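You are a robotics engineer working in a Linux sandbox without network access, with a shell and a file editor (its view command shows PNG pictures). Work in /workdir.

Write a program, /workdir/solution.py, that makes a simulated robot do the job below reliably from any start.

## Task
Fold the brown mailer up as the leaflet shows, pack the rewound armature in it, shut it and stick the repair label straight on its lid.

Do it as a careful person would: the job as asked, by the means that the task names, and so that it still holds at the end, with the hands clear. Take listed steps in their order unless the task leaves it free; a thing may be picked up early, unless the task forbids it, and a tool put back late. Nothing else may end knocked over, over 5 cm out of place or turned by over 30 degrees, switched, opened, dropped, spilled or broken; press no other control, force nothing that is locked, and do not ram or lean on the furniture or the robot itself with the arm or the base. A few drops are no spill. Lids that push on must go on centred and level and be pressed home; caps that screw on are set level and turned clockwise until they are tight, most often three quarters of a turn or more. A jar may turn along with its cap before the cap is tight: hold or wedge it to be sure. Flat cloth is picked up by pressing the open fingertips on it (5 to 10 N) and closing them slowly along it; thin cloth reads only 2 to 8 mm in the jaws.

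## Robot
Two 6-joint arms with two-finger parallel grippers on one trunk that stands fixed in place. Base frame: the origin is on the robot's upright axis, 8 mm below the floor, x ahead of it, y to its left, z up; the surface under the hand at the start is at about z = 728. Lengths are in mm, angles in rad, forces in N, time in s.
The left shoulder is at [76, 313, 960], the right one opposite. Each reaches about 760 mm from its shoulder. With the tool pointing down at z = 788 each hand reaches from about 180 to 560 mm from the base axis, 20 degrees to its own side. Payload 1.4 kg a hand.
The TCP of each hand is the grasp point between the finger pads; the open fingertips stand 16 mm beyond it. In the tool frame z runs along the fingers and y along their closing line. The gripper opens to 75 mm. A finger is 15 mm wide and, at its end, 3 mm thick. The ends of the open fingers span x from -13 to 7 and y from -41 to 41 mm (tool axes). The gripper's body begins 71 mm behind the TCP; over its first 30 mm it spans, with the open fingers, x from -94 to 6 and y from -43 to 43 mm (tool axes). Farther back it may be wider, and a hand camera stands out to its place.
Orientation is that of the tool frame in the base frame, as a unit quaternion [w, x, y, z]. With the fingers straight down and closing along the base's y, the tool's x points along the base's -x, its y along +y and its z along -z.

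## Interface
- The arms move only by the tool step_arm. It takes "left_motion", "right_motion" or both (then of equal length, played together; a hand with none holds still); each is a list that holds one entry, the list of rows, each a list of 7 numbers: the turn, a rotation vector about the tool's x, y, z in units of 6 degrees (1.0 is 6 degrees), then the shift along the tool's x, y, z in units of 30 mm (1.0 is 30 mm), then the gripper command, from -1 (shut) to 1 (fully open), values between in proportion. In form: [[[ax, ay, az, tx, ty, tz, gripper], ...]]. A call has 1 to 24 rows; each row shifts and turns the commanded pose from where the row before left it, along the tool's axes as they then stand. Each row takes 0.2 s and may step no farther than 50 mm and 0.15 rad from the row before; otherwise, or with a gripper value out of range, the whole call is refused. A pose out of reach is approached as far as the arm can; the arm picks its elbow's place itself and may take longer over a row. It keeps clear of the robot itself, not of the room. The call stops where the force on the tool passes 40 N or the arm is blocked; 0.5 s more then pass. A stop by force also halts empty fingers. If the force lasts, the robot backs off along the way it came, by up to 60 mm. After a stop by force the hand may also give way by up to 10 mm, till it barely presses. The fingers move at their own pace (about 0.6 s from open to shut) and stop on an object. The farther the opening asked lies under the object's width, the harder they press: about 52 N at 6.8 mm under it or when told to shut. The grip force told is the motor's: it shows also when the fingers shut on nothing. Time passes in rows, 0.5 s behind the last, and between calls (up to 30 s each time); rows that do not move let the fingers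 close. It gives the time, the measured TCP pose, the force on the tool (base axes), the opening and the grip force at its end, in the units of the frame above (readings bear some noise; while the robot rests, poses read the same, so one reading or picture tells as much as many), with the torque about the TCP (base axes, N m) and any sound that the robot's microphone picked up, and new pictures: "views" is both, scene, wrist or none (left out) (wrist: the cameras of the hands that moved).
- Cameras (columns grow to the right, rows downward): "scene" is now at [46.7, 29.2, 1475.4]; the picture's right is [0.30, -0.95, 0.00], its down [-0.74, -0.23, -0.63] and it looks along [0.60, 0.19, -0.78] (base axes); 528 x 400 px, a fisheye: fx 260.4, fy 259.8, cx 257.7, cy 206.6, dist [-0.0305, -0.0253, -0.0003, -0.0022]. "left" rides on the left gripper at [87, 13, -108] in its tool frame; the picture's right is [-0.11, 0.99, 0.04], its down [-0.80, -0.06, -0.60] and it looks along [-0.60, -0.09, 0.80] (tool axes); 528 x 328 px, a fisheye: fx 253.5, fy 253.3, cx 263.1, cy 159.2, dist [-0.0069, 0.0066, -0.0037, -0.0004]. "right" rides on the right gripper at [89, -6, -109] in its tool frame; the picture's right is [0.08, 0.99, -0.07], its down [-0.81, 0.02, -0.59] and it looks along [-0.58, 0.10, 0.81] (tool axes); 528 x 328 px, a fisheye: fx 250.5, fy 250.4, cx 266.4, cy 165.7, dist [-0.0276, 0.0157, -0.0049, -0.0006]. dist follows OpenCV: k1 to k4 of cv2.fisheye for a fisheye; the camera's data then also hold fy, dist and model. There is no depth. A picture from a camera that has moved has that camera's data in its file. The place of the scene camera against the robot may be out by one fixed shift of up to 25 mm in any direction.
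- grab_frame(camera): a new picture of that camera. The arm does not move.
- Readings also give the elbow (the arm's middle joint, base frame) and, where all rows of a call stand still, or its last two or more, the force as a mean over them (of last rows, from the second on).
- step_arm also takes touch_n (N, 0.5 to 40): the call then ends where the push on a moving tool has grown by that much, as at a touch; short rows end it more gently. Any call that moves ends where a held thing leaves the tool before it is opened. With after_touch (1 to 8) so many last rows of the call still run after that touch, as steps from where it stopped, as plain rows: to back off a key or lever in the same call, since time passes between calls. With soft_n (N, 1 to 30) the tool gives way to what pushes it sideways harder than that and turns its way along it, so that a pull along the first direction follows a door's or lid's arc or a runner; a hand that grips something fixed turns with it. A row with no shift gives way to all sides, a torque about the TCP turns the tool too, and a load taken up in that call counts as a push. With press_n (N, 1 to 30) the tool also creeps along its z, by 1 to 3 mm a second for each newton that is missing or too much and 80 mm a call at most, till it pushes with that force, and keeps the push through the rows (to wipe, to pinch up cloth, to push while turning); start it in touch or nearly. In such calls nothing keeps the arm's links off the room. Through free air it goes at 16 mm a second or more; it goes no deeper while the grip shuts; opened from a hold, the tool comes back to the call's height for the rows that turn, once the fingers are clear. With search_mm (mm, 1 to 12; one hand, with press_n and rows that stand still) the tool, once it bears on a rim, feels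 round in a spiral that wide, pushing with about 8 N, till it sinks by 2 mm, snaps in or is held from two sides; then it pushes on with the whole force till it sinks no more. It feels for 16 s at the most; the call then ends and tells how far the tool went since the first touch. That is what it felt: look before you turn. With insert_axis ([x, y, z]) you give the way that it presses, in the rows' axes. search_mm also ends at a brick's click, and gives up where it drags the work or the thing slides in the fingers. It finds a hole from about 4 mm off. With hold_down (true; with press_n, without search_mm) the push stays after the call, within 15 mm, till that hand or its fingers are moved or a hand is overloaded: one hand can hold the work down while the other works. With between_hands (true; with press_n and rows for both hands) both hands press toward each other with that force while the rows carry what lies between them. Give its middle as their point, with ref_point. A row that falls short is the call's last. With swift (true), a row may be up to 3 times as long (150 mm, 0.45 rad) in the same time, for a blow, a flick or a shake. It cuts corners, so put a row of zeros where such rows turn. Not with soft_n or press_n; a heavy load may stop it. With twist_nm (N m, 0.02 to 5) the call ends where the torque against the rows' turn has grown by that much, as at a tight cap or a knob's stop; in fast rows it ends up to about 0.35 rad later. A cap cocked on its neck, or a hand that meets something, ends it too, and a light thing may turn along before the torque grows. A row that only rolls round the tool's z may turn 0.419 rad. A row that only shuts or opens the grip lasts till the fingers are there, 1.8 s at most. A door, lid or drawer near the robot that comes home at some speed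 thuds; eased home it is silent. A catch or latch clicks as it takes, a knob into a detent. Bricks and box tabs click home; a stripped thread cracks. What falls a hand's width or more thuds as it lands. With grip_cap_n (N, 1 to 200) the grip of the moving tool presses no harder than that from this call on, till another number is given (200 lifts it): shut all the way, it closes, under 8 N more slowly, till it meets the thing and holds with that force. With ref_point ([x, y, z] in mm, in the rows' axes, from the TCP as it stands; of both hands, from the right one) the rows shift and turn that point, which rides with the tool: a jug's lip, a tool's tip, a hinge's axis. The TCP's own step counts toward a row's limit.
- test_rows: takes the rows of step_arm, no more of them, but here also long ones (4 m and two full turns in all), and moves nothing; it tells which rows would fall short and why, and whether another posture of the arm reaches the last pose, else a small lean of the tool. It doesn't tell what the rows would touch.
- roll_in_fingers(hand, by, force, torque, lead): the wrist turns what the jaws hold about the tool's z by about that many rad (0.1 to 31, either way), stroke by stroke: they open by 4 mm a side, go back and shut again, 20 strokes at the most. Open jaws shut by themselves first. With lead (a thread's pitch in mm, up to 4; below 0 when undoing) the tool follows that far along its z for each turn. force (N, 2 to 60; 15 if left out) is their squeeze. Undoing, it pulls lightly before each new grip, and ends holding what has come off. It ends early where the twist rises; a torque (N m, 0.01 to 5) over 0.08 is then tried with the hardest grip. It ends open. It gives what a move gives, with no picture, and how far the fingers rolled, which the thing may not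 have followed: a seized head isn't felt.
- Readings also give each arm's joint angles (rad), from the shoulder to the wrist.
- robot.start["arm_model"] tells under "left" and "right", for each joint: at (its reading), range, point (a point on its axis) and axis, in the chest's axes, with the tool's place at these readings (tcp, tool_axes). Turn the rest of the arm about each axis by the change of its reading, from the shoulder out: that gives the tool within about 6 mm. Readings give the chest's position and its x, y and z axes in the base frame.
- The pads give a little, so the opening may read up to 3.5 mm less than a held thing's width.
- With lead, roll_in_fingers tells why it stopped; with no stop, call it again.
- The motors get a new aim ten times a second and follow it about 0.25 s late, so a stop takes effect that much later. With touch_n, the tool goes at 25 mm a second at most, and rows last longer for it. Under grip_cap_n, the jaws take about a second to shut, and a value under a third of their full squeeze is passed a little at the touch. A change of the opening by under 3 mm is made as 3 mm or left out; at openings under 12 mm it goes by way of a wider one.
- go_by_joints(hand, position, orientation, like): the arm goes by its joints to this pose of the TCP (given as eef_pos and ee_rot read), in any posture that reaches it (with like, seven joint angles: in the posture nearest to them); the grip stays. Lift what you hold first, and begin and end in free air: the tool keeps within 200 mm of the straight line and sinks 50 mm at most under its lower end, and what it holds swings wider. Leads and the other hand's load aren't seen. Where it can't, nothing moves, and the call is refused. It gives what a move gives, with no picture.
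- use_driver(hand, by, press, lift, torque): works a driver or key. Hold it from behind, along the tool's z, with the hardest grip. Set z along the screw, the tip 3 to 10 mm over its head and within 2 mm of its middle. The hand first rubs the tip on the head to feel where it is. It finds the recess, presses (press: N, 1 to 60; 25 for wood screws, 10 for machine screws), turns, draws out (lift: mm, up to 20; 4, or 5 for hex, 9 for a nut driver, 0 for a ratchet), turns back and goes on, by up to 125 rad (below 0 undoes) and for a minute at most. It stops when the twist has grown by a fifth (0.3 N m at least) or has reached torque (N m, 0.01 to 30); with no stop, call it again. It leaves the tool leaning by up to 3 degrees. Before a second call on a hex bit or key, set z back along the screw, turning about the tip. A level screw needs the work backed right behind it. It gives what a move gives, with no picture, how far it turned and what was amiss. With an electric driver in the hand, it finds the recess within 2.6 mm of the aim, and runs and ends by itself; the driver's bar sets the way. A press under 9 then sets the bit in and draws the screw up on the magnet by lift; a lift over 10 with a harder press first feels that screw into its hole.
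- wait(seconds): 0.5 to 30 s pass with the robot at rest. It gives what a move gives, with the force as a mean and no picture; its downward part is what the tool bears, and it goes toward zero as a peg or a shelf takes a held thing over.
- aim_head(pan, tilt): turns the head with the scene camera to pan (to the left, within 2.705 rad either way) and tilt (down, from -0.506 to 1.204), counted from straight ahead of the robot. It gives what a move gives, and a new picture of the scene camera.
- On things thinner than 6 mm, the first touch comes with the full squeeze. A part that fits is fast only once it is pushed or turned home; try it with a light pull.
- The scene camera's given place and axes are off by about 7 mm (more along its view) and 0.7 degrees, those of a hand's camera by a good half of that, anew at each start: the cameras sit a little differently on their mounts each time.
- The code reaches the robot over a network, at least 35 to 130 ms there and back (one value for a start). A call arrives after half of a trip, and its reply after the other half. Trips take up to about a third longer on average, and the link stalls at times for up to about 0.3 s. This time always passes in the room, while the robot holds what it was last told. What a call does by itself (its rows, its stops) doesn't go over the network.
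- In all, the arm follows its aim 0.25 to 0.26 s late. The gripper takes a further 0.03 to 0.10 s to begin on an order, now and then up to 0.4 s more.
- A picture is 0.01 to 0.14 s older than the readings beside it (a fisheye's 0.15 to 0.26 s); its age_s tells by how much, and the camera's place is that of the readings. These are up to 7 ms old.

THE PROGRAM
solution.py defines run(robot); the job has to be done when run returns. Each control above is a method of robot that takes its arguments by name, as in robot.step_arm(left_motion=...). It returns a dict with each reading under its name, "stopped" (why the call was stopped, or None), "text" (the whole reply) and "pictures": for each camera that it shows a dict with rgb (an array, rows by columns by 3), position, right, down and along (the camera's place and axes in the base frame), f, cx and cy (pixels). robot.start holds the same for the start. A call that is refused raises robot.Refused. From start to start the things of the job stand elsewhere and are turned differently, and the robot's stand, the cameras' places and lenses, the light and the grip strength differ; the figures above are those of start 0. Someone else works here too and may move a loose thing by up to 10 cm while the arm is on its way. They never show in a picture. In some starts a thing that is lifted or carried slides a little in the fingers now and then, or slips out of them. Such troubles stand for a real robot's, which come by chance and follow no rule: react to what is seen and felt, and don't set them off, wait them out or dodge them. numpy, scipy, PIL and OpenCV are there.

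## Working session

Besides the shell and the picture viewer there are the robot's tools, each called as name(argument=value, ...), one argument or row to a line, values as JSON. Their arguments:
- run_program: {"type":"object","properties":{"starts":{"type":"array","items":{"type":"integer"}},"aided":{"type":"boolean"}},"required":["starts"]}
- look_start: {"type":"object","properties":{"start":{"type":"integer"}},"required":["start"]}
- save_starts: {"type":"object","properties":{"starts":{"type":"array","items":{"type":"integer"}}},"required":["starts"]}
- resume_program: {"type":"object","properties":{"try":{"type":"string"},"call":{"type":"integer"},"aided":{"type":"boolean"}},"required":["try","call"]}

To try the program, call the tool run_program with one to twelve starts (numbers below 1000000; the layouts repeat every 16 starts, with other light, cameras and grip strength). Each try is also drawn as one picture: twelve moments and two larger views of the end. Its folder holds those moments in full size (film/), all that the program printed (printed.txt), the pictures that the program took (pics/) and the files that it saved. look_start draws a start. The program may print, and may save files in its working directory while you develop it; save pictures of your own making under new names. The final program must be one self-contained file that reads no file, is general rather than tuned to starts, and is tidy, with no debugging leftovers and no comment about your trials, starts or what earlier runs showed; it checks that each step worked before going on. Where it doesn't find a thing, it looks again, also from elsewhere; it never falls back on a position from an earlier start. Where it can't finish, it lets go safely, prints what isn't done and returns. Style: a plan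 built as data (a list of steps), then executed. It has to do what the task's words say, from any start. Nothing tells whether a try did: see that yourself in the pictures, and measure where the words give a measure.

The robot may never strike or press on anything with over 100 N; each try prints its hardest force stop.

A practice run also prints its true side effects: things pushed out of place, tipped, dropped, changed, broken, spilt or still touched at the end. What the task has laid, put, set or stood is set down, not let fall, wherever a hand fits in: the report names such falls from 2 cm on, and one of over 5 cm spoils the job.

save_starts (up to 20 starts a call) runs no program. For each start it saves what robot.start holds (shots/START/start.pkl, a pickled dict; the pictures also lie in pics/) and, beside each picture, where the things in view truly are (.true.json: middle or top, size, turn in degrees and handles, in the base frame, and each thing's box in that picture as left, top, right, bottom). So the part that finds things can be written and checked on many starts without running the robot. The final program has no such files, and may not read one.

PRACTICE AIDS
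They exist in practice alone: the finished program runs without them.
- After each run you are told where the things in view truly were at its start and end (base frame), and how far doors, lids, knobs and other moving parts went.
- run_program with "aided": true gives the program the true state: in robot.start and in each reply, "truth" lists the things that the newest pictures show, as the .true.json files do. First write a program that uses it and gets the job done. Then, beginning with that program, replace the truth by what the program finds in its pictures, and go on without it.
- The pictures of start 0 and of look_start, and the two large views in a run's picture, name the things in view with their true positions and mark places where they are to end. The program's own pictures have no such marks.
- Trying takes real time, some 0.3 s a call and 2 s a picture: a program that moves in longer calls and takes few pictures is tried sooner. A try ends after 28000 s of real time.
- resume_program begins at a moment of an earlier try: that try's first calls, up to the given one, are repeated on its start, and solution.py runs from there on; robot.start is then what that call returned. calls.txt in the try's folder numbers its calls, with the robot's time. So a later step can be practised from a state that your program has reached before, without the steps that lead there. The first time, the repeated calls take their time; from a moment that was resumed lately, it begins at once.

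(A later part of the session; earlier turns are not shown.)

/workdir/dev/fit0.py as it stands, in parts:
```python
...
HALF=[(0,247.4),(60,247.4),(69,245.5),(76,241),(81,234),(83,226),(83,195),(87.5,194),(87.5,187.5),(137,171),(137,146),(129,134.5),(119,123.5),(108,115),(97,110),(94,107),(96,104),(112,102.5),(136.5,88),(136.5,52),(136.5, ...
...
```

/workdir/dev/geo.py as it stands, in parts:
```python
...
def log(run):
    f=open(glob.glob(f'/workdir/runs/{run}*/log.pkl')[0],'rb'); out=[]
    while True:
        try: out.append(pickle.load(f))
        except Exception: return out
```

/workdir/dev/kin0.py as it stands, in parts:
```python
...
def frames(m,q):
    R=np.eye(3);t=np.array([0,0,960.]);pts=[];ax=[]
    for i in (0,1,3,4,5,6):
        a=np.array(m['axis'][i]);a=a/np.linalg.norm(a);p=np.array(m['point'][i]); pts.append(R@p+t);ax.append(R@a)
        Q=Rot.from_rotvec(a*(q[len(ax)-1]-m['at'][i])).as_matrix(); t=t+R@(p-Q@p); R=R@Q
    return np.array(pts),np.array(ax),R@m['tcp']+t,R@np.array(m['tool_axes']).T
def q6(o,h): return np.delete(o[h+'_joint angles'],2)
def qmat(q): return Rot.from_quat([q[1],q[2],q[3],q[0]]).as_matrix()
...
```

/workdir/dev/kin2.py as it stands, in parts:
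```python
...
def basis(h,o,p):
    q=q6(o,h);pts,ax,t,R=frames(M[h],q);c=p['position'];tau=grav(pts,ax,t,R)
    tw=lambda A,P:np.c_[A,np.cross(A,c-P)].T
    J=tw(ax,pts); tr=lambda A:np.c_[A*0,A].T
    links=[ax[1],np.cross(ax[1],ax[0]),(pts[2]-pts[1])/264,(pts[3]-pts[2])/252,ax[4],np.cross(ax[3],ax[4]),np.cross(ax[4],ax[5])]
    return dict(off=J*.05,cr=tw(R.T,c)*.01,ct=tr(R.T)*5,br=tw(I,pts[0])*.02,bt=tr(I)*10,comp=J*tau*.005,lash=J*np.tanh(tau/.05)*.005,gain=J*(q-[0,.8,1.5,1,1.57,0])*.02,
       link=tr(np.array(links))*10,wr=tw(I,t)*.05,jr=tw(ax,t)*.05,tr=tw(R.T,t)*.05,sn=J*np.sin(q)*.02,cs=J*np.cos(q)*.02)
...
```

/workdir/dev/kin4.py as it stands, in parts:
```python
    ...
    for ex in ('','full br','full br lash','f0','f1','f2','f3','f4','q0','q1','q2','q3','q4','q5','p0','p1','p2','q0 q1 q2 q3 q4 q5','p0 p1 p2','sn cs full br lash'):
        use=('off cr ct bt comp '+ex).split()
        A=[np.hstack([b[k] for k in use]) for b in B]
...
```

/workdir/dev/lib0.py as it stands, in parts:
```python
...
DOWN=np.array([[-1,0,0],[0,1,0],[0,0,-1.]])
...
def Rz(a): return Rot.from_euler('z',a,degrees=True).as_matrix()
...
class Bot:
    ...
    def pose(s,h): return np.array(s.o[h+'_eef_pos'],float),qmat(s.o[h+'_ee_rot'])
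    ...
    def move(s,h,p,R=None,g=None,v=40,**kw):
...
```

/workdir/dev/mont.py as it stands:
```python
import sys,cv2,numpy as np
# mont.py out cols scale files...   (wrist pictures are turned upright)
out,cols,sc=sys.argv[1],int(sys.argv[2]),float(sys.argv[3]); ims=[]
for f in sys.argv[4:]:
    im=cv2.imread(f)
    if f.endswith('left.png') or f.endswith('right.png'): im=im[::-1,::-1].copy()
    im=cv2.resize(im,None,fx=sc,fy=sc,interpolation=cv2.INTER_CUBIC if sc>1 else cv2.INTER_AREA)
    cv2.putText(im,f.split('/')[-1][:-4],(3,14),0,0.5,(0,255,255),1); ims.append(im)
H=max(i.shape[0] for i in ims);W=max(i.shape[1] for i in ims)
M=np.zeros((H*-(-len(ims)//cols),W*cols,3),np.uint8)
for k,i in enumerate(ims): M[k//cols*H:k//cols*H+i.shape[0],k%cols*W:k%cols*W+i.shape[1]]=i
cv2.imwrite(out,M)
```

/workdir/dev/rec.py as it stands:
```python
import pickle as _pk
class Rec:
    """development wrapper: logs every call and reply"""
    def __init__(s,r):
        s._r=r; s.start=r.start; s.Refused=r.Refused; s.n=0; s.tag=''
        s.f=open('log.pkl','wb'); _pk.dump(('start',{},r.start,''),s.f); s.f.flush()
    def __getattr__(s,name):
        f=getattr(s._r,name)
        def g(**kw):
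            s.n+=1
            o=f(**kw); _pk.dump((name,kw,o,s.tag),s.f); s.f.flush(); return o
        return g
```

```bash
cd /workdir; python3 - <<'EOF'
s=open('dev/kin2.py').read()
s=s.replace("    return dict(off=","""    ds={}
    for w in (0.1,.2,.3,1):
      for lam in (.01,.02,.03,.04,.05,.07):
        Jt=np.c_[ax*w,np.cross(ax,t-pts)/1000].T; ds[f'd{w}_{lam}']=J@Jt.T@np.linalg.inv(Jt@Jt.T+lam**2*np.eye(6))[:,3:]*.015
    return dict(**ds,off=""")
import re
s=re.sub(r"for ex in \(.*\):","for ex in [k+' lash wr' for k in B[0] if k[0]=='d']:",s).replace("off cr ct bt comp","off cr ct comp")
open('dev/kin4.py','w').write(s)
EOF
python3 dev/kin4.py > tmp/o.txt; for h in left right; do grep $h tmp/o.txt | sort -n -k5 | head -5; done
```

```text
left d1_0.01 lash wr 416 [0.16 0.1  0.17 0.76 0.78 0.37]
left d0.3_0.01 lash wr 417 [0.16 0.1  0.17 0.76 0.78 0.38]
left d1_0.02 lash wr 417 [0.16 0.1  0.17 0.77 0.78 0.38]
left d0.1_0.01 lash wr 418 [0.16 0.1  0.17 0.76 0.78 0.4 ]
left d0.2_0.01 lash wr 418 [0.16 0.1  0.17 0.76 0.78 0.38]
right d1_0.02 lash wr 2381 [0.24 0.18 0.14 2.67 2.12 1.47]
right d1_0.03 lash wr 2397 [0.24 0.18 0.14 2.6  2.2  1.49]
right d1_0.01 lash wr 2413 [0.24 0.18 0.15 2.8  2.01 1.44]
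right d1_0.04 lash wr 2439 [0.24 0.18 0.14 2.59 2.27 1.5 ]
right d0.3_0.01 lash wr 2460 [0.25 0.17 0.15 2.82 2.   1.44]
```

```bash
cd /workdir; cat > dev/kin5.py <<'EOF'
exec(open('dev/kin2.py').read().split("for h in ('left'")[0])
for h in ('right','left'):
    d=[x for x in D if x[0]==h and x[5]<.8]; B=[basis(*x[:3]) for x in d]
    Ws=[np.linalg.cholesky(np.linalg.inv(x[6]*.25+np.diag([.001]*3+[.3]*3)**2)).T for x in d]
    Ji=[]
    for x in d:
        pts,ax,t,R=frames(M[h],q6(x[1],h)); Ji.append(np.linalg.inv(np.c_[ax,np.cross(ax,t-pts)].T)[:,3:])
    for use,od in (('off cr ct comp lash',2),('off cr ct comp lash',np.inf),('off cr ct comp lash bt',2),('off cr ct comp lash bt',np.inf),('off cr ct comp lash bt br',2),('off cr ct comp lash bt br',np.inf),('off cr ct comp lash bt br link',np.inf)):
        use=use.split(); A=[np.hstack([b[k] for k in use]) for b in B]; n=A[0].shape[1]
        def err(v):
            s=v[n:n+3]*15
            return np.array([a@v[:n]+np.r_[0,0,0,s*min(1,v[-1]/np.linalg.norm(j@s,od))]-x[3] for a,x,j in zip(A,d,Ji)])
        r=least_squares(lambda v:np.r_[np.concatenate([W@e for W,e in zip(Ws,err(v))]),v[:-1]],np.r_[np.zeros(n),-1,0,.3,.08],x_scale=np.r_[np.ones(n+3),.02]);v=r.x;E=err(v)
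        E[:,3:]+=np.cross(E[:,:3],[np.array(x[1][h+'_eef_pos'])-x[2]['position'] for x in d])
        print(h,use[5:],od,round(2*r.cost),E.std(0)*[57,57,57,1,1,1],v[n:n+3]*15,v[-1].round(3),np.degrees(v[:6]*.05))
EOF
python3 dev/kin5.py
```

```text
right [] 2 782 [0.18 0.21 0.17 1.11 1.23 0.71] [-16.07   0.01   4.98] 0.133 [-0.   -1.38 -0.13 -4.89 -0.32 -1.46]
right [] inf 778 [0.18 0.2  0.17 1.07 1.23 0.73] [-16.13  -0.28   4.66] 0.114 [ 0.   -1.34 -0.15 -4.88 -0.31 -1.45]
right ['bt'] 2 641 [0.17 0.18 0.16 0.89 1.14 0.63] [-16.71   0.77   5.93] 0.133 [ 0.18 -1.73  0.07 -4.46 -0.39 -1.31]
right ['bt'] inf 634 [0.17 0.18 0.16 0.88 1.13 0.61] [-16.36   0.9    5.93] 0.101 [ 0.17 -1.78  0.12 -4.44 -0.38 -1.32]
right ['bt', 'br'] 2 573 [0.17 0.18 0.14 0.86 1.15 0.58] [-16.84   0.75   5.87] 0.132 [ 0.21 -1.   -0.22 -4.44 -0.63 -1.24]
right ['bt', 'br'] inf 562 [0.17 0.18 0.14 0.86 1.14 0.55] [-16.45   0.95   5.97] 0.098 [ 0.21 -1.06 -0.16 -4.41 -0.64 -1.25]
right ['bt', 'br', 'link'] inf 491 [0.16 0.18 0.14 0.8  1.04 0.39] [-16.95   0.5    5.21] 0.109 [ 0.17 -0.87 -0.01 -4.32 -0.6  -1.28]
left [] 2 543 [0.17 0.11 0.22 0.82 0.8  0.41] [-5.63 -3.23  1.32] 0.085 [ 0.04 -0.49  0.34 -1.73  2.15  1.13]
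left [] inf 543 [0.17 0.11 0.22 0.82 0.8  0.41] [-5.62 -3.26  1.32] 0.066 [ 0.04 -0.5   0.34 -1.73  2.15  1.12]
left ['bt'] 2 512 [0.18 0.1  0.22 0.7  0.76 0.43] [ 1.8   0.65 -0.17] 0.013 [ 0.02 -0.36  0.3  -1.86  2.16  1.1 ]
left ['bt'] inf 530 [0.18 0.1  0.22 0.73 0.83 0.41] [ 0.68  0.78 -0.09] 0.003 [ 0.03 -0.14  0.11 -1.86  2.14  1.07]
left ['bt', 'br'] 2 384 [0.16 0.1  0.17 0.67 0.8  0.3 ] [ 1.38  1.37 -0.47] 0.006 [ 0.09  0.59  0.13 -1.82  1.74  1.18]
left ['bt', 'br'] inf 386 [0.15 0.1  0.17 0.67 0.81 0.3 ] [ 1.9  -1.13  0.58] 0.016 [ 0.08  0.58  0.36 -2.14  1.77  1.17]
left ['bt', 'br', 'link'] inf 322 [0.12 0.11 0.17 0.64 0.67 0.32] [ 1.77  2.14 -0.14] 0.009 [ 0.06  1.87 -0.66 -1.87  1.77  1.15]
```

```bash
cd /workdir; cat dev/lib0.py dev/rec.py > solution.py; cat >> solution.py <<'EOF'
import sys,os
def run(robot):
    print(os.getcwd(),os.path.exists('/workdir/dev/geo.py'))
    sys.stdout=open('out.txt','w',buffering=1)
    robot=Rec(robot)
    b=Bot(robot); h='right'
    b.move('left',[250,450,950],DOWN)
    R=Rz(45)@DOWN
    b.move(h,[340,-20,800],R,g=-1)
    cmd=b.pose(h)[0]
    def rel(d,n=1,z=0,**kw):
        nonlocal cmd
        p0,R0=b.pose(h); d=np.array(d,float)
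        b.o=robot.step_arm(right_motion=[[[0,0,0,*map(float,R0.T@d/30/n),-1]]*n+[[0]*6+[-1]]*z],**kw); cmd=cmd+d
        print(d,n,kw,'moved',b.pose(h)[0]-p0,'meas-cmd',b.pose(h)[0]-cmd,'z',b.pose(h)[0][2],'F',b.o[h+'_force'],b.o['stopped'],b.o['time_s'])
    for d in ([30,0,0],[30,0,0],[-30,0,0],[-30,0,0],[0,30,0],[0,-30,0],[0,0,30],[0,0,-30]): rel(d,3)
    for i in range(6): rel([1,0,0])
    for i in range(6): rel([0,0,1])
    rel([0,0,-40],4)
    for i in range(14): rel([0,0,-4],1,2)
    for i in range(2): rel([0,0,0],3)
    b.o=robot.wait(seconds=3); print(b.o['right_force'])
    b.move('left',[250,430,950],DOWN); print(b.o['right_force'])
    for i in range(10): rel([0,0,4],1,2)
    rel([0,0,-30],10,touch_n=4); print(b.o['text'])
    rel([0,0,0],8,press_n=10)
    b.o=robot.wait(seconds=1); print(b.o['right_force'])
    rel([0,0,0],8,press_n=10,hold_down=True)
    b.o=robot.wait(seconds=1); print(b.o['right_force'])
    for i in range(5): rel([0,0,4],1,2)
EOF
```

```text
(no output)
```

run_program(
  starts=[7],
)

```text
start 7: the program ran to its end; ended at 74 s after 61 calls; force stops 0; side effects: post box is still touched; picture: runs/004_start7/film.png
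truly, at the start (base frame, mm): brown mailer middle [335.0, 4.0, 724.0], turned -75.0 degrees; rewound armature middle [213.0, 337.0, 741.0], turned 52.0 degrees; brown mailer inside top [339.0, 5.0, 726.0], turned -75.0 degrees; repair label middle [413.0, -435.0, 798.0], turned -54.0 degrees; brown mailer left back ear middle [378.0, 134.0, 724.0], turned to 0.0 degrees (shut 90.0, open 0.0); brown mailer left outer wall middle [302.0, 128.0, 724.0], turned to -0.0 degrees (shut 90.0, open 0.0); brown mailer left wall top middle [294.0, 160.0, 724.0], turned to -0.0 degrees (shut 90.0, open 0.0); brown mailer left lid wing middle [453.0, 147.0, 724.0], turned to 0.0 degrees (shut 90.0, open 0.0); brown mailer left inner wall middle [286.0, 191.0, 724.0], turned to -0.0 degrees (shut 90.0, open 0.0); brown mailer back wall middle [408.0, 24.0, 724.0], turned to -0.0 degrees (shut 90.0, open 0.0); brown mailer right inner wall middle [383.0, -182.0, 724.0], turned to -0.0 degrees (shut 90.0, open 0.0); brown mailer left front ear middle [234.0, 97.0, 724.0], turned to -0.0 degrees (shut 90.0, open 0.0); brown mailer right wall top middle [375.0, -151.0, 724.0], turned to -0.0 degrees (shut 90.0, open 0.0); brown mailer lid middle [480.0, 42.0, 724.0], turned to -0.0 degrees (shut 90.0, open 0.0); brown mailer right outer wall middle [367.0, -119.0, 724.0], turned to -0.0 degrees (shut 90.0, open 0.0); brown mailer right front ear middle [292.0, -126.0, 724.0], turned to -0.0 degrees (shut 90.0, open 0.0)
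truly, at the end (base frame, mm): brown mailer middle [335.0, 4.0, 724.0], turned -75.0 degrees; rewound armature middle [213.0, 337.0, 741.0], turned 52.0 degrees; brown mailer inside top [339.0, 5.0, 726.0], turned -75.0 degrees; repair label middle [413.0, -435.0, 798.0], turned -54.0 degrees; brown mailer back wall middle [408.0, 24.0, 724.0], turned to 0.0 degrees (shut 90.0, open 0.0); brown mailer front wall middle [261.0, -15.0, 724.0], turned to 0.0 degrees (shut 90.0, open 0.0); brown mailer right outer wall middle [367.0, -119.0, 724.0], turned to 0.0 degrees (shut 90.0, open 0.0); brown mailer right back ear middle [436.0, -88.0, 724.0], turned to 0.0 degrees (shut 90.0, open 0.0); brown mailer right front ear middle [292.0, -126.0, 725.0], turned to 0.0 degrees (shut 90.0, open 0.0); brown mailer left outer wall middle [302.0, 128.0, 724.0], turned to 0.0 degrees (shut 90.0, open 0.0); brown mailer left back ear middle [378.0, 135.0, 724.0], turned to 0.0 degrees (shut 90.0, open 0.0); brown mailer lid middle [480.0, 42.0, 724.0], turned to -0.0 degrees (shut 90.0, open 0.0); brown mailer right wall top middle [375.0, -151.0, 724.0], turned to -0.0 degrees (shut 90.0, open 0.0); brown mailer left front ear middle [234.0, 97.0, 725.0], turned to 0.0 degrees (shut 90.0, open 0.0); brown mailer left wall top middle [294.0, 160.0, 724.0], turned to -0.0 degrees (shut 90.0, open 0.0); brown mailer right lid wing middle [507.0, -62.0, 724.0], turned to 0.0 degrees (shut 90.0, open 0.0)
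truly, parts that move: brown mailer left back ear turns from 90 (shut) to 0 (open) degrees: 0 at the start, 0 to 0 on the way, 0 at the end; brown mailer left outer wall turns from 90 (shut) to 0 (open) degrees: -0 at the start, -0 to -0 on the way, 0 at the end; brown mailer left wall top turns from 90 (shut) to 0 (open) degrees: -0 at the start, -0 to -0 on the way, -0 at the end; brown mailer left lid wing turns from 90 (shut) to 0 (open) degrees: 0 at the start, 0 to 0 on the way, 0 at the end; brown mailer left inner wall turns from 90 (shut) to 0 (open) degrees: -0 at the start, -0 to -0 on the way, -0 at the end; brown mailer back wall turns from 90 (shut) to 0 (open) degrees: -0 at the start, -0 to -0 on the way, 0 at the end; brown mailer right inner wall turns from 90 (shut) to 0 (open) degrees: -0 at the start, -0 to -0 on the way, -0 at the end; brown mailer left front ear turns from 90 (shut) to 0 (open) degrees: -0 at the start, -0 to -0 on the way, 0 at the end
/workdir/runs/004_start7 True
```

```bash
cd /workdir; grep -v -E '^(left_|right_|chest|head)' runs/004*/out.txt | sed 's/  */ /g'
```

```text
left t 2.4 to [250. 450. 950.] err [-2.9 0.1 2.4] [0.8 0.1 0.1] F [-2.3, -3.8, -3.3] None
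right t 4.3 to [340. -20. 800.] err [-1. -2. 1.3] [-0.1 0.3 -0.4] F [-5.0, -5.4, 0.9] None
[30. 0. 0.] 3 {} moved [30.8 2.9 0.3] meas-cmd [0.8 2.9 0.3] z 801.6 F [-1.2, -0.8, -0.2] None 5.5
[30. 0. 0.] 3 {} moved [29.5 -0.8 0.6] meas-cmd [0.3 2.1 0.9] z 802.2 F [-4.6, -3.6, -0.5] None 6.7
[-30. 0. 0.] 3 {} moved [-29. -2.6 -4.8] meas-cmd [ 1.3 -0.5 -3.9] z 797.4 F [8.7, 6.9, -1.9] None 7.9
[-30. 0. 0.] 3 {} moved [-29.9 0.3 0.7] meas-cmd [ 1.4 -0.2 -3.2] z 798.1 F [2.5, 2.4, -0.1] None 9.1
[ 0. 30. 0.] 3 {} moved [ 0.1 30.8 2.3] meas-cmd [ 1.5 0.6 -0.9] z 800.4 F [-2.0, -3.2, 1.4] None 10.2
[ 0. -30. 0.] 3 {} moved [ -1.6 -27.1 -2.2] meas-cmd [-0.1 3.5 -3.1] z 798.2 F [-0.7, 0.8, -0.6] None 11.4
[ 0. 0. 30.] 3 {} moved [-0.8 -2. 28.2] meas-cmd [-0.9 1.5 -4.9] z 826.4 F [-3.1, -2.1, -1.4] None 12.6
[ 0. 0. -30.] 3 {} moved [ 0.8 1.2 -22.7] meas-cmd [-0.1 2.7 2.4] z 803.7 F [-0.2, 0.8, 0.2] None 13.7
[1. 0. 0.] 1 {} moved [ 0. -0.2 -0.4] meas-cmd [-1.1 2.5 2. ] z 803.3 F [-0.9, -0.2, 0.1] None 14.5
[1. 0. 0.] 1 {} moved [ 1.2 -0.1 -0.7] meas-cmd [-0.9 2.4 1.3] z 802.6 F [-2.5, -2.4, 0.0] None 15.3
[1. 0. 0.] 1 {} moved [ 0.8 -0.2 -0.2] meas-cmd [-1.1 2.2 1.1] z 802.4 F [-1.9, -0.8, 0.1] None 16.1
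[1. 0. 0.] 1 {} moved [2.1 0.8 0.1] meas-cmd [0. 3. 1.2] z 802.5 F [-3.9, -3.4, -0.5] None 16.8
[1. 0. 0.] 1 {} moved [ 0.9 -0.5 -0.5] meas-cmd [-0.1 2.5 0.7] z 802.0 F [-6.5, -4.9, 1.0] None 17.6
[1. 0. 0.] 1 {} moved [0.7 0.4 0.3] meas-cmd [-0.4 2.9 1. ] z 802.3 F [-6.7, -5.3, 0.1] None 18.4
[0. 0. 1.] 1 {} moved [0.5 0.6 1.4] meas-cmd [0.1 3.5 1.4] z 803.7 F [-2.4, -1.0, 0.8] None 19.1
[0. 0. 1.] 1 {} moved [-0.1 -0.2 0.1] meas-cmd [0. 3.3 0.5] z 803.8 F [-0.6, -0.7, 0.8] None 19.9
[0. 0. 1.] 1 {} moved [0. 0.4 1. ] meas-cmd [0. 3.7 0.5] z 804.8 F [1.1, 1.6, -1.1] None 20.7
[0. 0. 1.] 1 {} moved [ 0.6 -1. 0. ] meas-cmd [ 0.6 2.7 -0.5] z 804.8 F [-2.2, -1.4, 0.4] None 21.5
[0. 0. 1.] 1 {} moved [-0.5 -0.3 0. ] meas-cmd [ 0.1 2.4 -1.5] z 804.8 F [0.2, -0.3, -1.0] None 22.2
[0. 0. 1.] 1 {} moved [-0.6 -0.1 0.6] meas-cmd [-0.5 2.3 -1.9] z 805.4 F [-1.1, -0.9, -1.0] None 23.0
[ 0. 0. -40.] 4 {} moved [ 1.2 0.8 -36.5] meas-cmd [0.7 3.1 1.6] z 768.9 F [0.5, -0.1, 2.5] None 24.4
[ 0. 0. -4.] 1 {} moved [-0.4 -0.1 -4.4] meas-cmd [0.3 3. 1.2] z 764.5 F [-0.9, 0.0, 0.1] None 25.6
[ 0. 0. -4.] 1 {} moved [ 0.8 0.8 -3.4] meas-cmd [1.1 3.8 1.8] z 761.1 F [-0.2, -0.2, 1.2] None 26.7
[ 0. 0. -4.] 1 {} moved [-0.4 -0.4 -3.9] meas-cmd [0.7 3.4 1.9] z 757.2 F [-0.7, 0.4, 1.0] None 27.9
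[ 0. 0. -4.] 1 {} moved [ 0.3 -0.1 -4. ] meas-cmd [1. 3.3 1.9] z 753.2 F [-0.7, 0.6, 0.9] None 29.1
[ 0. 0. -4.] 1 {} moved [-0.5 -0.2 -3.7] meas-cmd [0.5 3.1 2.2] z 749.5 F [-0.8, 0.1, 0.6] None 30.2
[ 0. 0. -4.] 1 {} moved [ 1. 0.8 -3.5] meas-cmd [1.5 3.9 2.7] z 746.0 F [-0.2, 0.0, 0.3] None 31.4
[ 0. 0. -4.] 1 {} moved [-0.1 0.1 -2.6] meas-cmd [1.4 4. 4.1] z 743.4 F [-1.2, -0.7, 2.1] None 32.6
[ 0. 0. -4.] 1 {} moved [ 0.1 -0.1 -0.1] meas-cmd [1.5 3.9 8. ] z 743.3 F [-0.7, -0.9, 3.1] None 33.8
[ 0. 0. -4.] 1 {} moved [-0.1 0. -0.3] meas-cmd [ 1.4 3.9 11.7] z 743.0 F [-2.5, -1.2, 5.6] None 34.9
[ 0. 0. -4.] 1 {} moved [0. 0. 0.1] meas-cmd [ 1.4 3.9 15.8] z 743.1 F [-1.9, -2.0, 6.1] None 36.1
[ 0. 0. -4.] 1 {} moved [ 0.1 0. -0.1] meas-cmd [ 1.5 3.9 19.7] z 743.0 F [-2.9, -1.7, 7.5] None 37.3
[ 0. 0. -4.] 1 {} moved [-0.1 0. 0. ] meas-cmd [ 1.4 3.9 23.7] z 743.0 F [-2.9, -3.6, 10.1] None 38.5
[ 0. 0. -4.] 1 {} moved [0.2 0. 0. ] meas-cmd [ 1.6 3.9 27.7] z 743.0 F [-4.2, -3.0, 12.6] None 39.6
[ 0. 0. -4.] 1 {} moved [ 0. 0. -0.1] meas-cmd [ 1.6 3.9 31.6] z 742.9 F [-3.6, -3.5, 16.2] None 40.8
[0. 0. 0.] 3 {} moved [0. 0. 0.] meas-cmd [ 1.6 3.9 31.6] z 742.9 F [-3.9, -3.7, 14.6] None 42.0
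[0. 0. 0.] 3 {} moved [0. 0. 0.] meas-cmd [ 1.6 3.9 31.6] z 742.9 F [-5.2, -3.8, 14.3] None 43.1
[-4.5, -3.1, 14.2]
left t 47.5 to [250. 430. 950.] err [ 1.1 1.1 -0.3] [-0.5 0.1 0. ] F [6.3, 2.8, 2.0] None
[-3.8, -2.1, 11.1]
[0. 0. 4.] 1 {} moved [-0.1 0.1 0.1] meas-cmd [ 1.5 4. 27.7] z 743.0 F [-2.1, -2.4, 13.4] None 48.7
[0. 0. 4.] 1 {} moved [ 0.1 -0.1 0. ] meas-cmd [ 1.6 3.9 23.7] z 743.0 F [-1.7, -2.5, 12.2] None 49.8
[0. 0. 4.] 1 {} moved [-0.1 0.2 0.1] meas-cmd [ 1.5 4.1 19.8] z 743.1 F [-1.6, -1.6, 9.0] None 51.0
[0. 0. 4.] 1 {} moved [ 0.1 -0.2 0.1] meas-cmd [ 1.6 3.9 15.9] z 743.2 F [-0.3, 1.0, 7.2] None 52.2
[0. 0. 4.] 1 {} moved [-0.1 0.1 0.1] meas-cmd [ 1.5 4. 12. ] z 743.3 F [0.7, 1.1, 5.9] None 53.4
[0. 0. 4.] 1 {} moved [-0.3 0.2 0.1] meas-cmd [1.2 4.2 8.1] z 743.4 F [1.5, 1.3, 3.4] None 54.5
[0. 0. 4.] 1 {} moved [ 0.3 -0.2 0.1] meas-cmd [1.5 4. 4.2] z 743.5 F [1.2, 2.4, 2.0] None 55.7
[0. 0. 4.] 1 {} moved [ 0.1 -0.1 0.1] meas-cmd [1.6 3.9 0.3] z 743.6 F [2.9, 2.7, 1.4] None 56.9
[0. 0. 4.] 1 {} moved [-0.1 -0.1 0.8] meas-cmd [ 1.5 3.8 -2.9] z 744.4 F [2.6, 3.0, -1.4] None 58.0
[0. 0. 4.] 1 {} moved [-1.4 -1.6 2.8] meas-cmd [ 0.1 2.2 -4.1] z 747.2 F [1.0, 2.2, -2.0] None 59.2
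[ 0. 0. -30.] 10 {'touch_n': 4} moved [ 0. 0.4 -0.1] meas-cmd [ 0.1 2.6 25.8] z 747.1 F [1.2, 0.7, -0.5] stopped in row 2 (right hand): the force on the tool changed by as much as was asked; the commanded pose now lies on the row's line, as far along as the tool got 60.2
time_s: 60.2
right joints allow a turn about the tool's z of: [2.094, -2.094]
stopped in row 2 (right hand): the force on the tool changed by as much as was asked; the commanded pose now lies on the row's line, as far along as the tool got
[0. 0. 0.] 8 {'press_n': 10} moved [ 1.5 1.1 -4.3] meas-cmd [ 1.6 3.7 21.5] z 742.8 F [-1.3, -1.9, 9.0] None 62.4
[-1.9, -0.9, 8.5]
[0. 0. 0.] 8 {'press_n': 10, 'hold_down': True} moved [-0.1 0.1 -0.1] meas-cmd [ 1.5 3.8 21.5] z 742.8 F [-3.4, -2.8, 10.8] None 66.1
[-3.7, -3.4, 11.5]
[0. 0. 4.] 1 {} moved [0. 0. 0.1] meas-cmd [ 1.6 3.7 17.5] z 742.8 F [-2.4, -2.1, 10.8] None 68.8
[0. 0. 4.] 1 {} moved [0. 0. 0.1] meas-cmd [ 1.6 3.7 13.6] z 742.9 F [-2.2, -0.9, 9.2] None 70.0
[0. 0. 4.] 1 {} moved [0. 0. 0.] meas-cmd [1.6 3.7 9.6] z 742.9 F [-0.5, -0.1, 6.7] None 71.2
[0. 0. 4.] 1 {} moved [0.1 0. 0.1] meas-cmd [1.7 3.7 5.7] z 743.0 F [-0.6, 0.4, 6.4] None 72.4
[0. 0. 4.] 1 {} moved [0. 0. 0.1] meas-cmd [1.7 3.7 1.8] z 743.1 F [0.3, 0.2, 4.3] None 73.6
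```

```bash
cd /workdir; cat > dev/stiff.py <<'EOF'
from kin0 import *
def ik(m,p,R,q):
    q=np.array(q,float)
    for _ in range(20):
        pts,ax,t,Q=frames(m,q); J=np.c_[ax,np.cross(ax,t-pts)].T
        q=q+np.linalg.solve(J,np.r_[Rot.from_matrix(R@Q.T).as_rotvec(),p-t])
    return q
L=log('004'); M=L[0][2]['arm_model'];h='right'; o=L[0][2]
p=np.array(o[h+'_eef_pos']);R=qmat(o[h+'_ee_rot']); X=[];Y=[]
for n,k,o,t in L[1:]:
    if 'touch_n' in k: break
    for r in k.get(h+'_motion',[[]])[0]:
        p=p+R@np.array(r[3:6])*30; R=R@Rot.from_rotvec(np.radians(6)*np.array(r[:3])).as_matrix()
    q=ik(M[h],np.array(o[h+'_eef_pos']),qmat(o[h+'_ee_rot']),q6(o,h)); qc=ik(M[h],p,R,q)
    pts,ax,t,Q=frames(M[h],q); J=np.c_[ax,np.cross(ax,t-pts)/1000].T
    X.append(q-qc);Y.append(J.T@np.r_[o[h+'_ft_torque'],o[h+'_force']])
X=np.array(X);Y=np.array(Y)
for j in range(6):
    c=np.polyfit(X[:,j],Y[:,j],1); print(j,c,np.std(Y[:,j]-np.polyval(c,X[:,j])),np.std(Y[:,j]),np.degrees(np.std(X[:,j])))
print(np.c_[np.degrees(X),Y][[2,3,4,5,6,7,8,9,15,21,26,30,33,36,38,42,45,49]])
EOF
python3 dev/stiff.py
```

```text
0 [44.86  0.04] 0.18388337518971273 0.2016105012182176 0.10559104717094972
1 [66.08  0.18] 0.7536518749082609 1.737926997919053 1.3578831482237301
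2 [74.59  0.29] 0.8799459509632618 1.096162865215039 0.5020995764709417
3 [16.05  0.17] 0.7673669324436867 0.9115194954753677 1.7562405920125044
4 [-45.64  -0.06] 0.08515682338592981 0.08867437531352083 0.031041738901314994
5 [14.58 -0.01] 0.038449700494225934 0.04740112550776217 0.1089342456061185
[[ 0.04 -0.3   0.17 -0.12 -0.03  0.38  0.05  0.33  0.52  0.35 -0.01  0.05]
 [ 0.03 -0.48  0.39 -0.02  0.03  0.21 -0.    1.09  1.84  1.34 -0.04  0.1 ]
 [-0.27  0.24  0.27 -0.16 -0.01 -0.3  -0.2  -0.99 -3.21 -2.68  0.14 -0.13]
 [-0.27  0.48 -0.28  0.42 -0.01 -0.19  0.02 -0.51 -1.16 -0.82  0.01 -0.04]
 [-0.23 -0.26  0.44 -0.22 -0.1  -0.15 -0.26  0.02  0.92  0.93  0.13 -0.06]
 [ 0.23  0.72 -0.71  0.5   0.03  0.21  0.35  0.25  0.12 -0.01 -0.2   0.12]
 [ 0.12  0.46  0.22 -0.16  0.03  0.19  0.26  0.89  1.33  0.69 -0.12  0.05]
 [ 0.15 -0.52  0.07  0.34  0.04  0.23  0.21 -0.11 -0.15 -0.06 -0.11  0.1 ]
 [ 0.17 -0.55  0.46 -0.16 -0.02  0.25  0.34  1.24  2.8   1.98 -0.14  0.07]
 [ 0.12 -0.04  0.31 -0.16 -0.04  0.2   0.05  0.61  0.67  0.3  -0.01  0.01]
 [ 0.09 -0.45  0.05  0.14 -0.02  0.17  0.35 -0.3  -0.1   0.09 -0.15  0.06]
 [ 0.1  -1.07 -0.35  1.16 -0.02  0.18 -0.05 -0.93 -0.1   0.41  0.03 -0.02]
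 [ 0.1  -2.6  -0.46  2.8  -0.02  0.18  0.29 -2.21 -0.11  1.06 -0.2   0.08]
 [ 0.08 -3.87 -1.05  5.03 -0.04  0.16 -0.06 -5.29 -1.06  1.74 -0.08  0.07]
 [ 0.08 -3.87 -1.05  5.03 -0.04  0.16  0.33 -4.24 -0.2   2.01 -0.16  0.09]
 [ 0.1  -2.88 -0.92  3.8   0.    0.17 -0.29 -4.01 -0.96  1.26  0.11  0.02]
 [ 0.12 -1.32 -0.88  2.2   0.    0.19  0.09 -2.5  -1.45 -0.02 -0.06  0.04]
 [ 0.1   0.54 -0.57  0.03  0.    0.17  0.11 -0.29 -1.21 -0.98 -0.04  0.03]]
```

View /workdir/runs/004_start7/film.png

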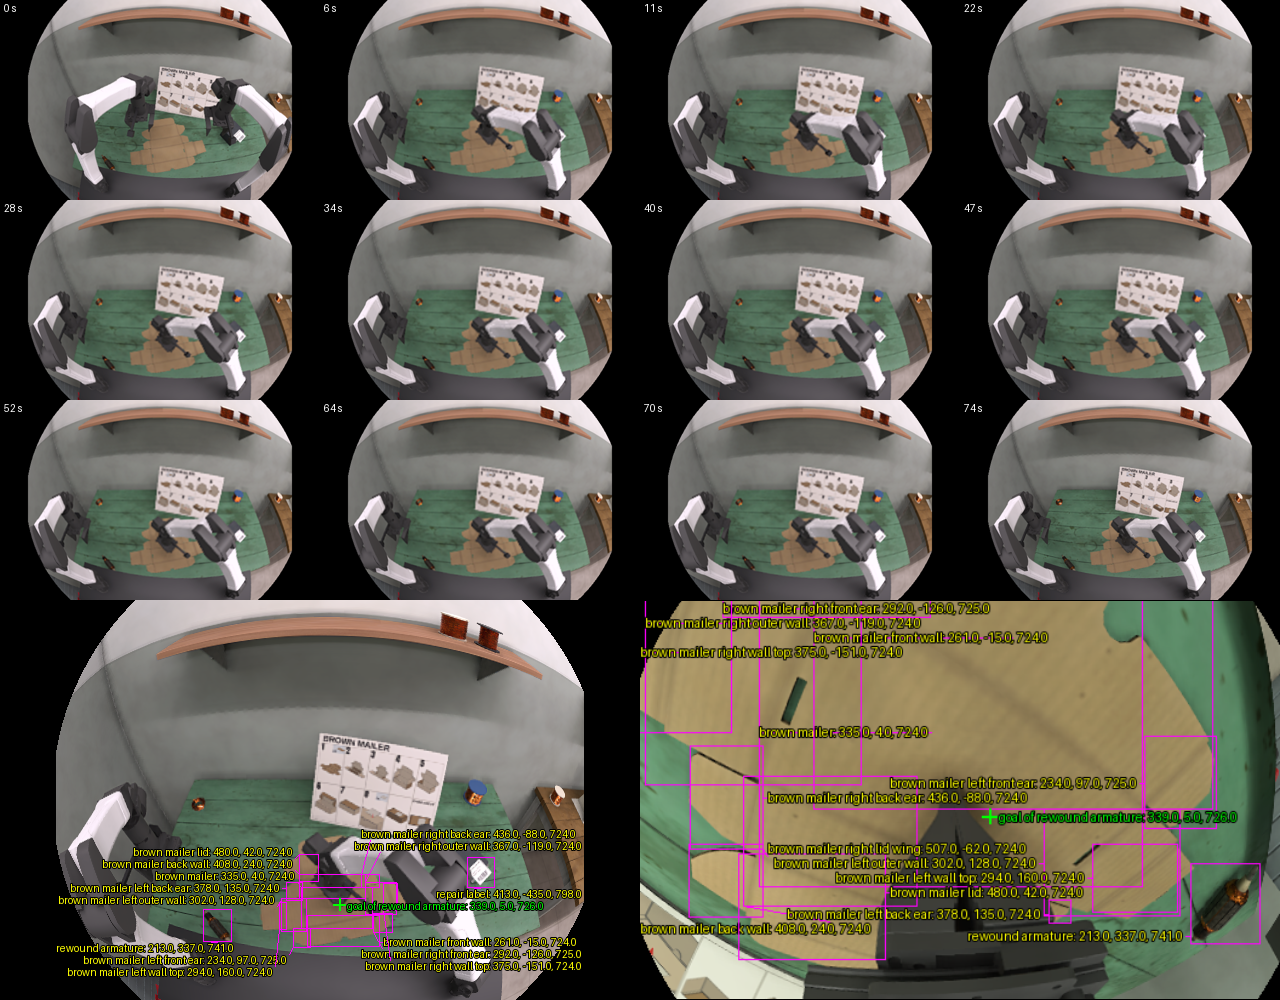

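```bash
cd /workdir; python3 -c "
import sys,re; sys.path.insert(0,'dev')
from geo import *
S={}
for n,k,o,t in log('003'):
    for l in o['text'].split('\n'):
        if not re.match(r'(left_|right_|chest|head|time)',l): S.setdefault(re.sub(r'[-\d.]+','#',l)[:90],l)
for l in S.values(): print(l[:400])
print([list(o.keys())[16:] for n,k,o,t in log('003') if 'short' in o['text']][:1])
"
```

```text
left joints allow a turn about the tool's z of: [1.396, -2.793]
right joints allow a turn about the tool's z of: [2.793, -1.396]
left hand out of reach, approached as far as the arm can: row 1 (row 1: joint 4 at its end (1 is at the shoulder); short by 5.0 mm and 0.035 rad)
taken
right hand out of reach, approached as far as the arm can: row 2 (row 2: joint 4 at its end (1 is at the shoulder); short by 22.0 mm and 0.122 rad)
[['right_grip_width', 'right_grasp_force', 'right_joint angles', 'right_elbow', "left joints allow a turn about the tool's z of", 'chest position', 'chest axes', 'head pan, tilt', 'truth', 'pictures']]
```

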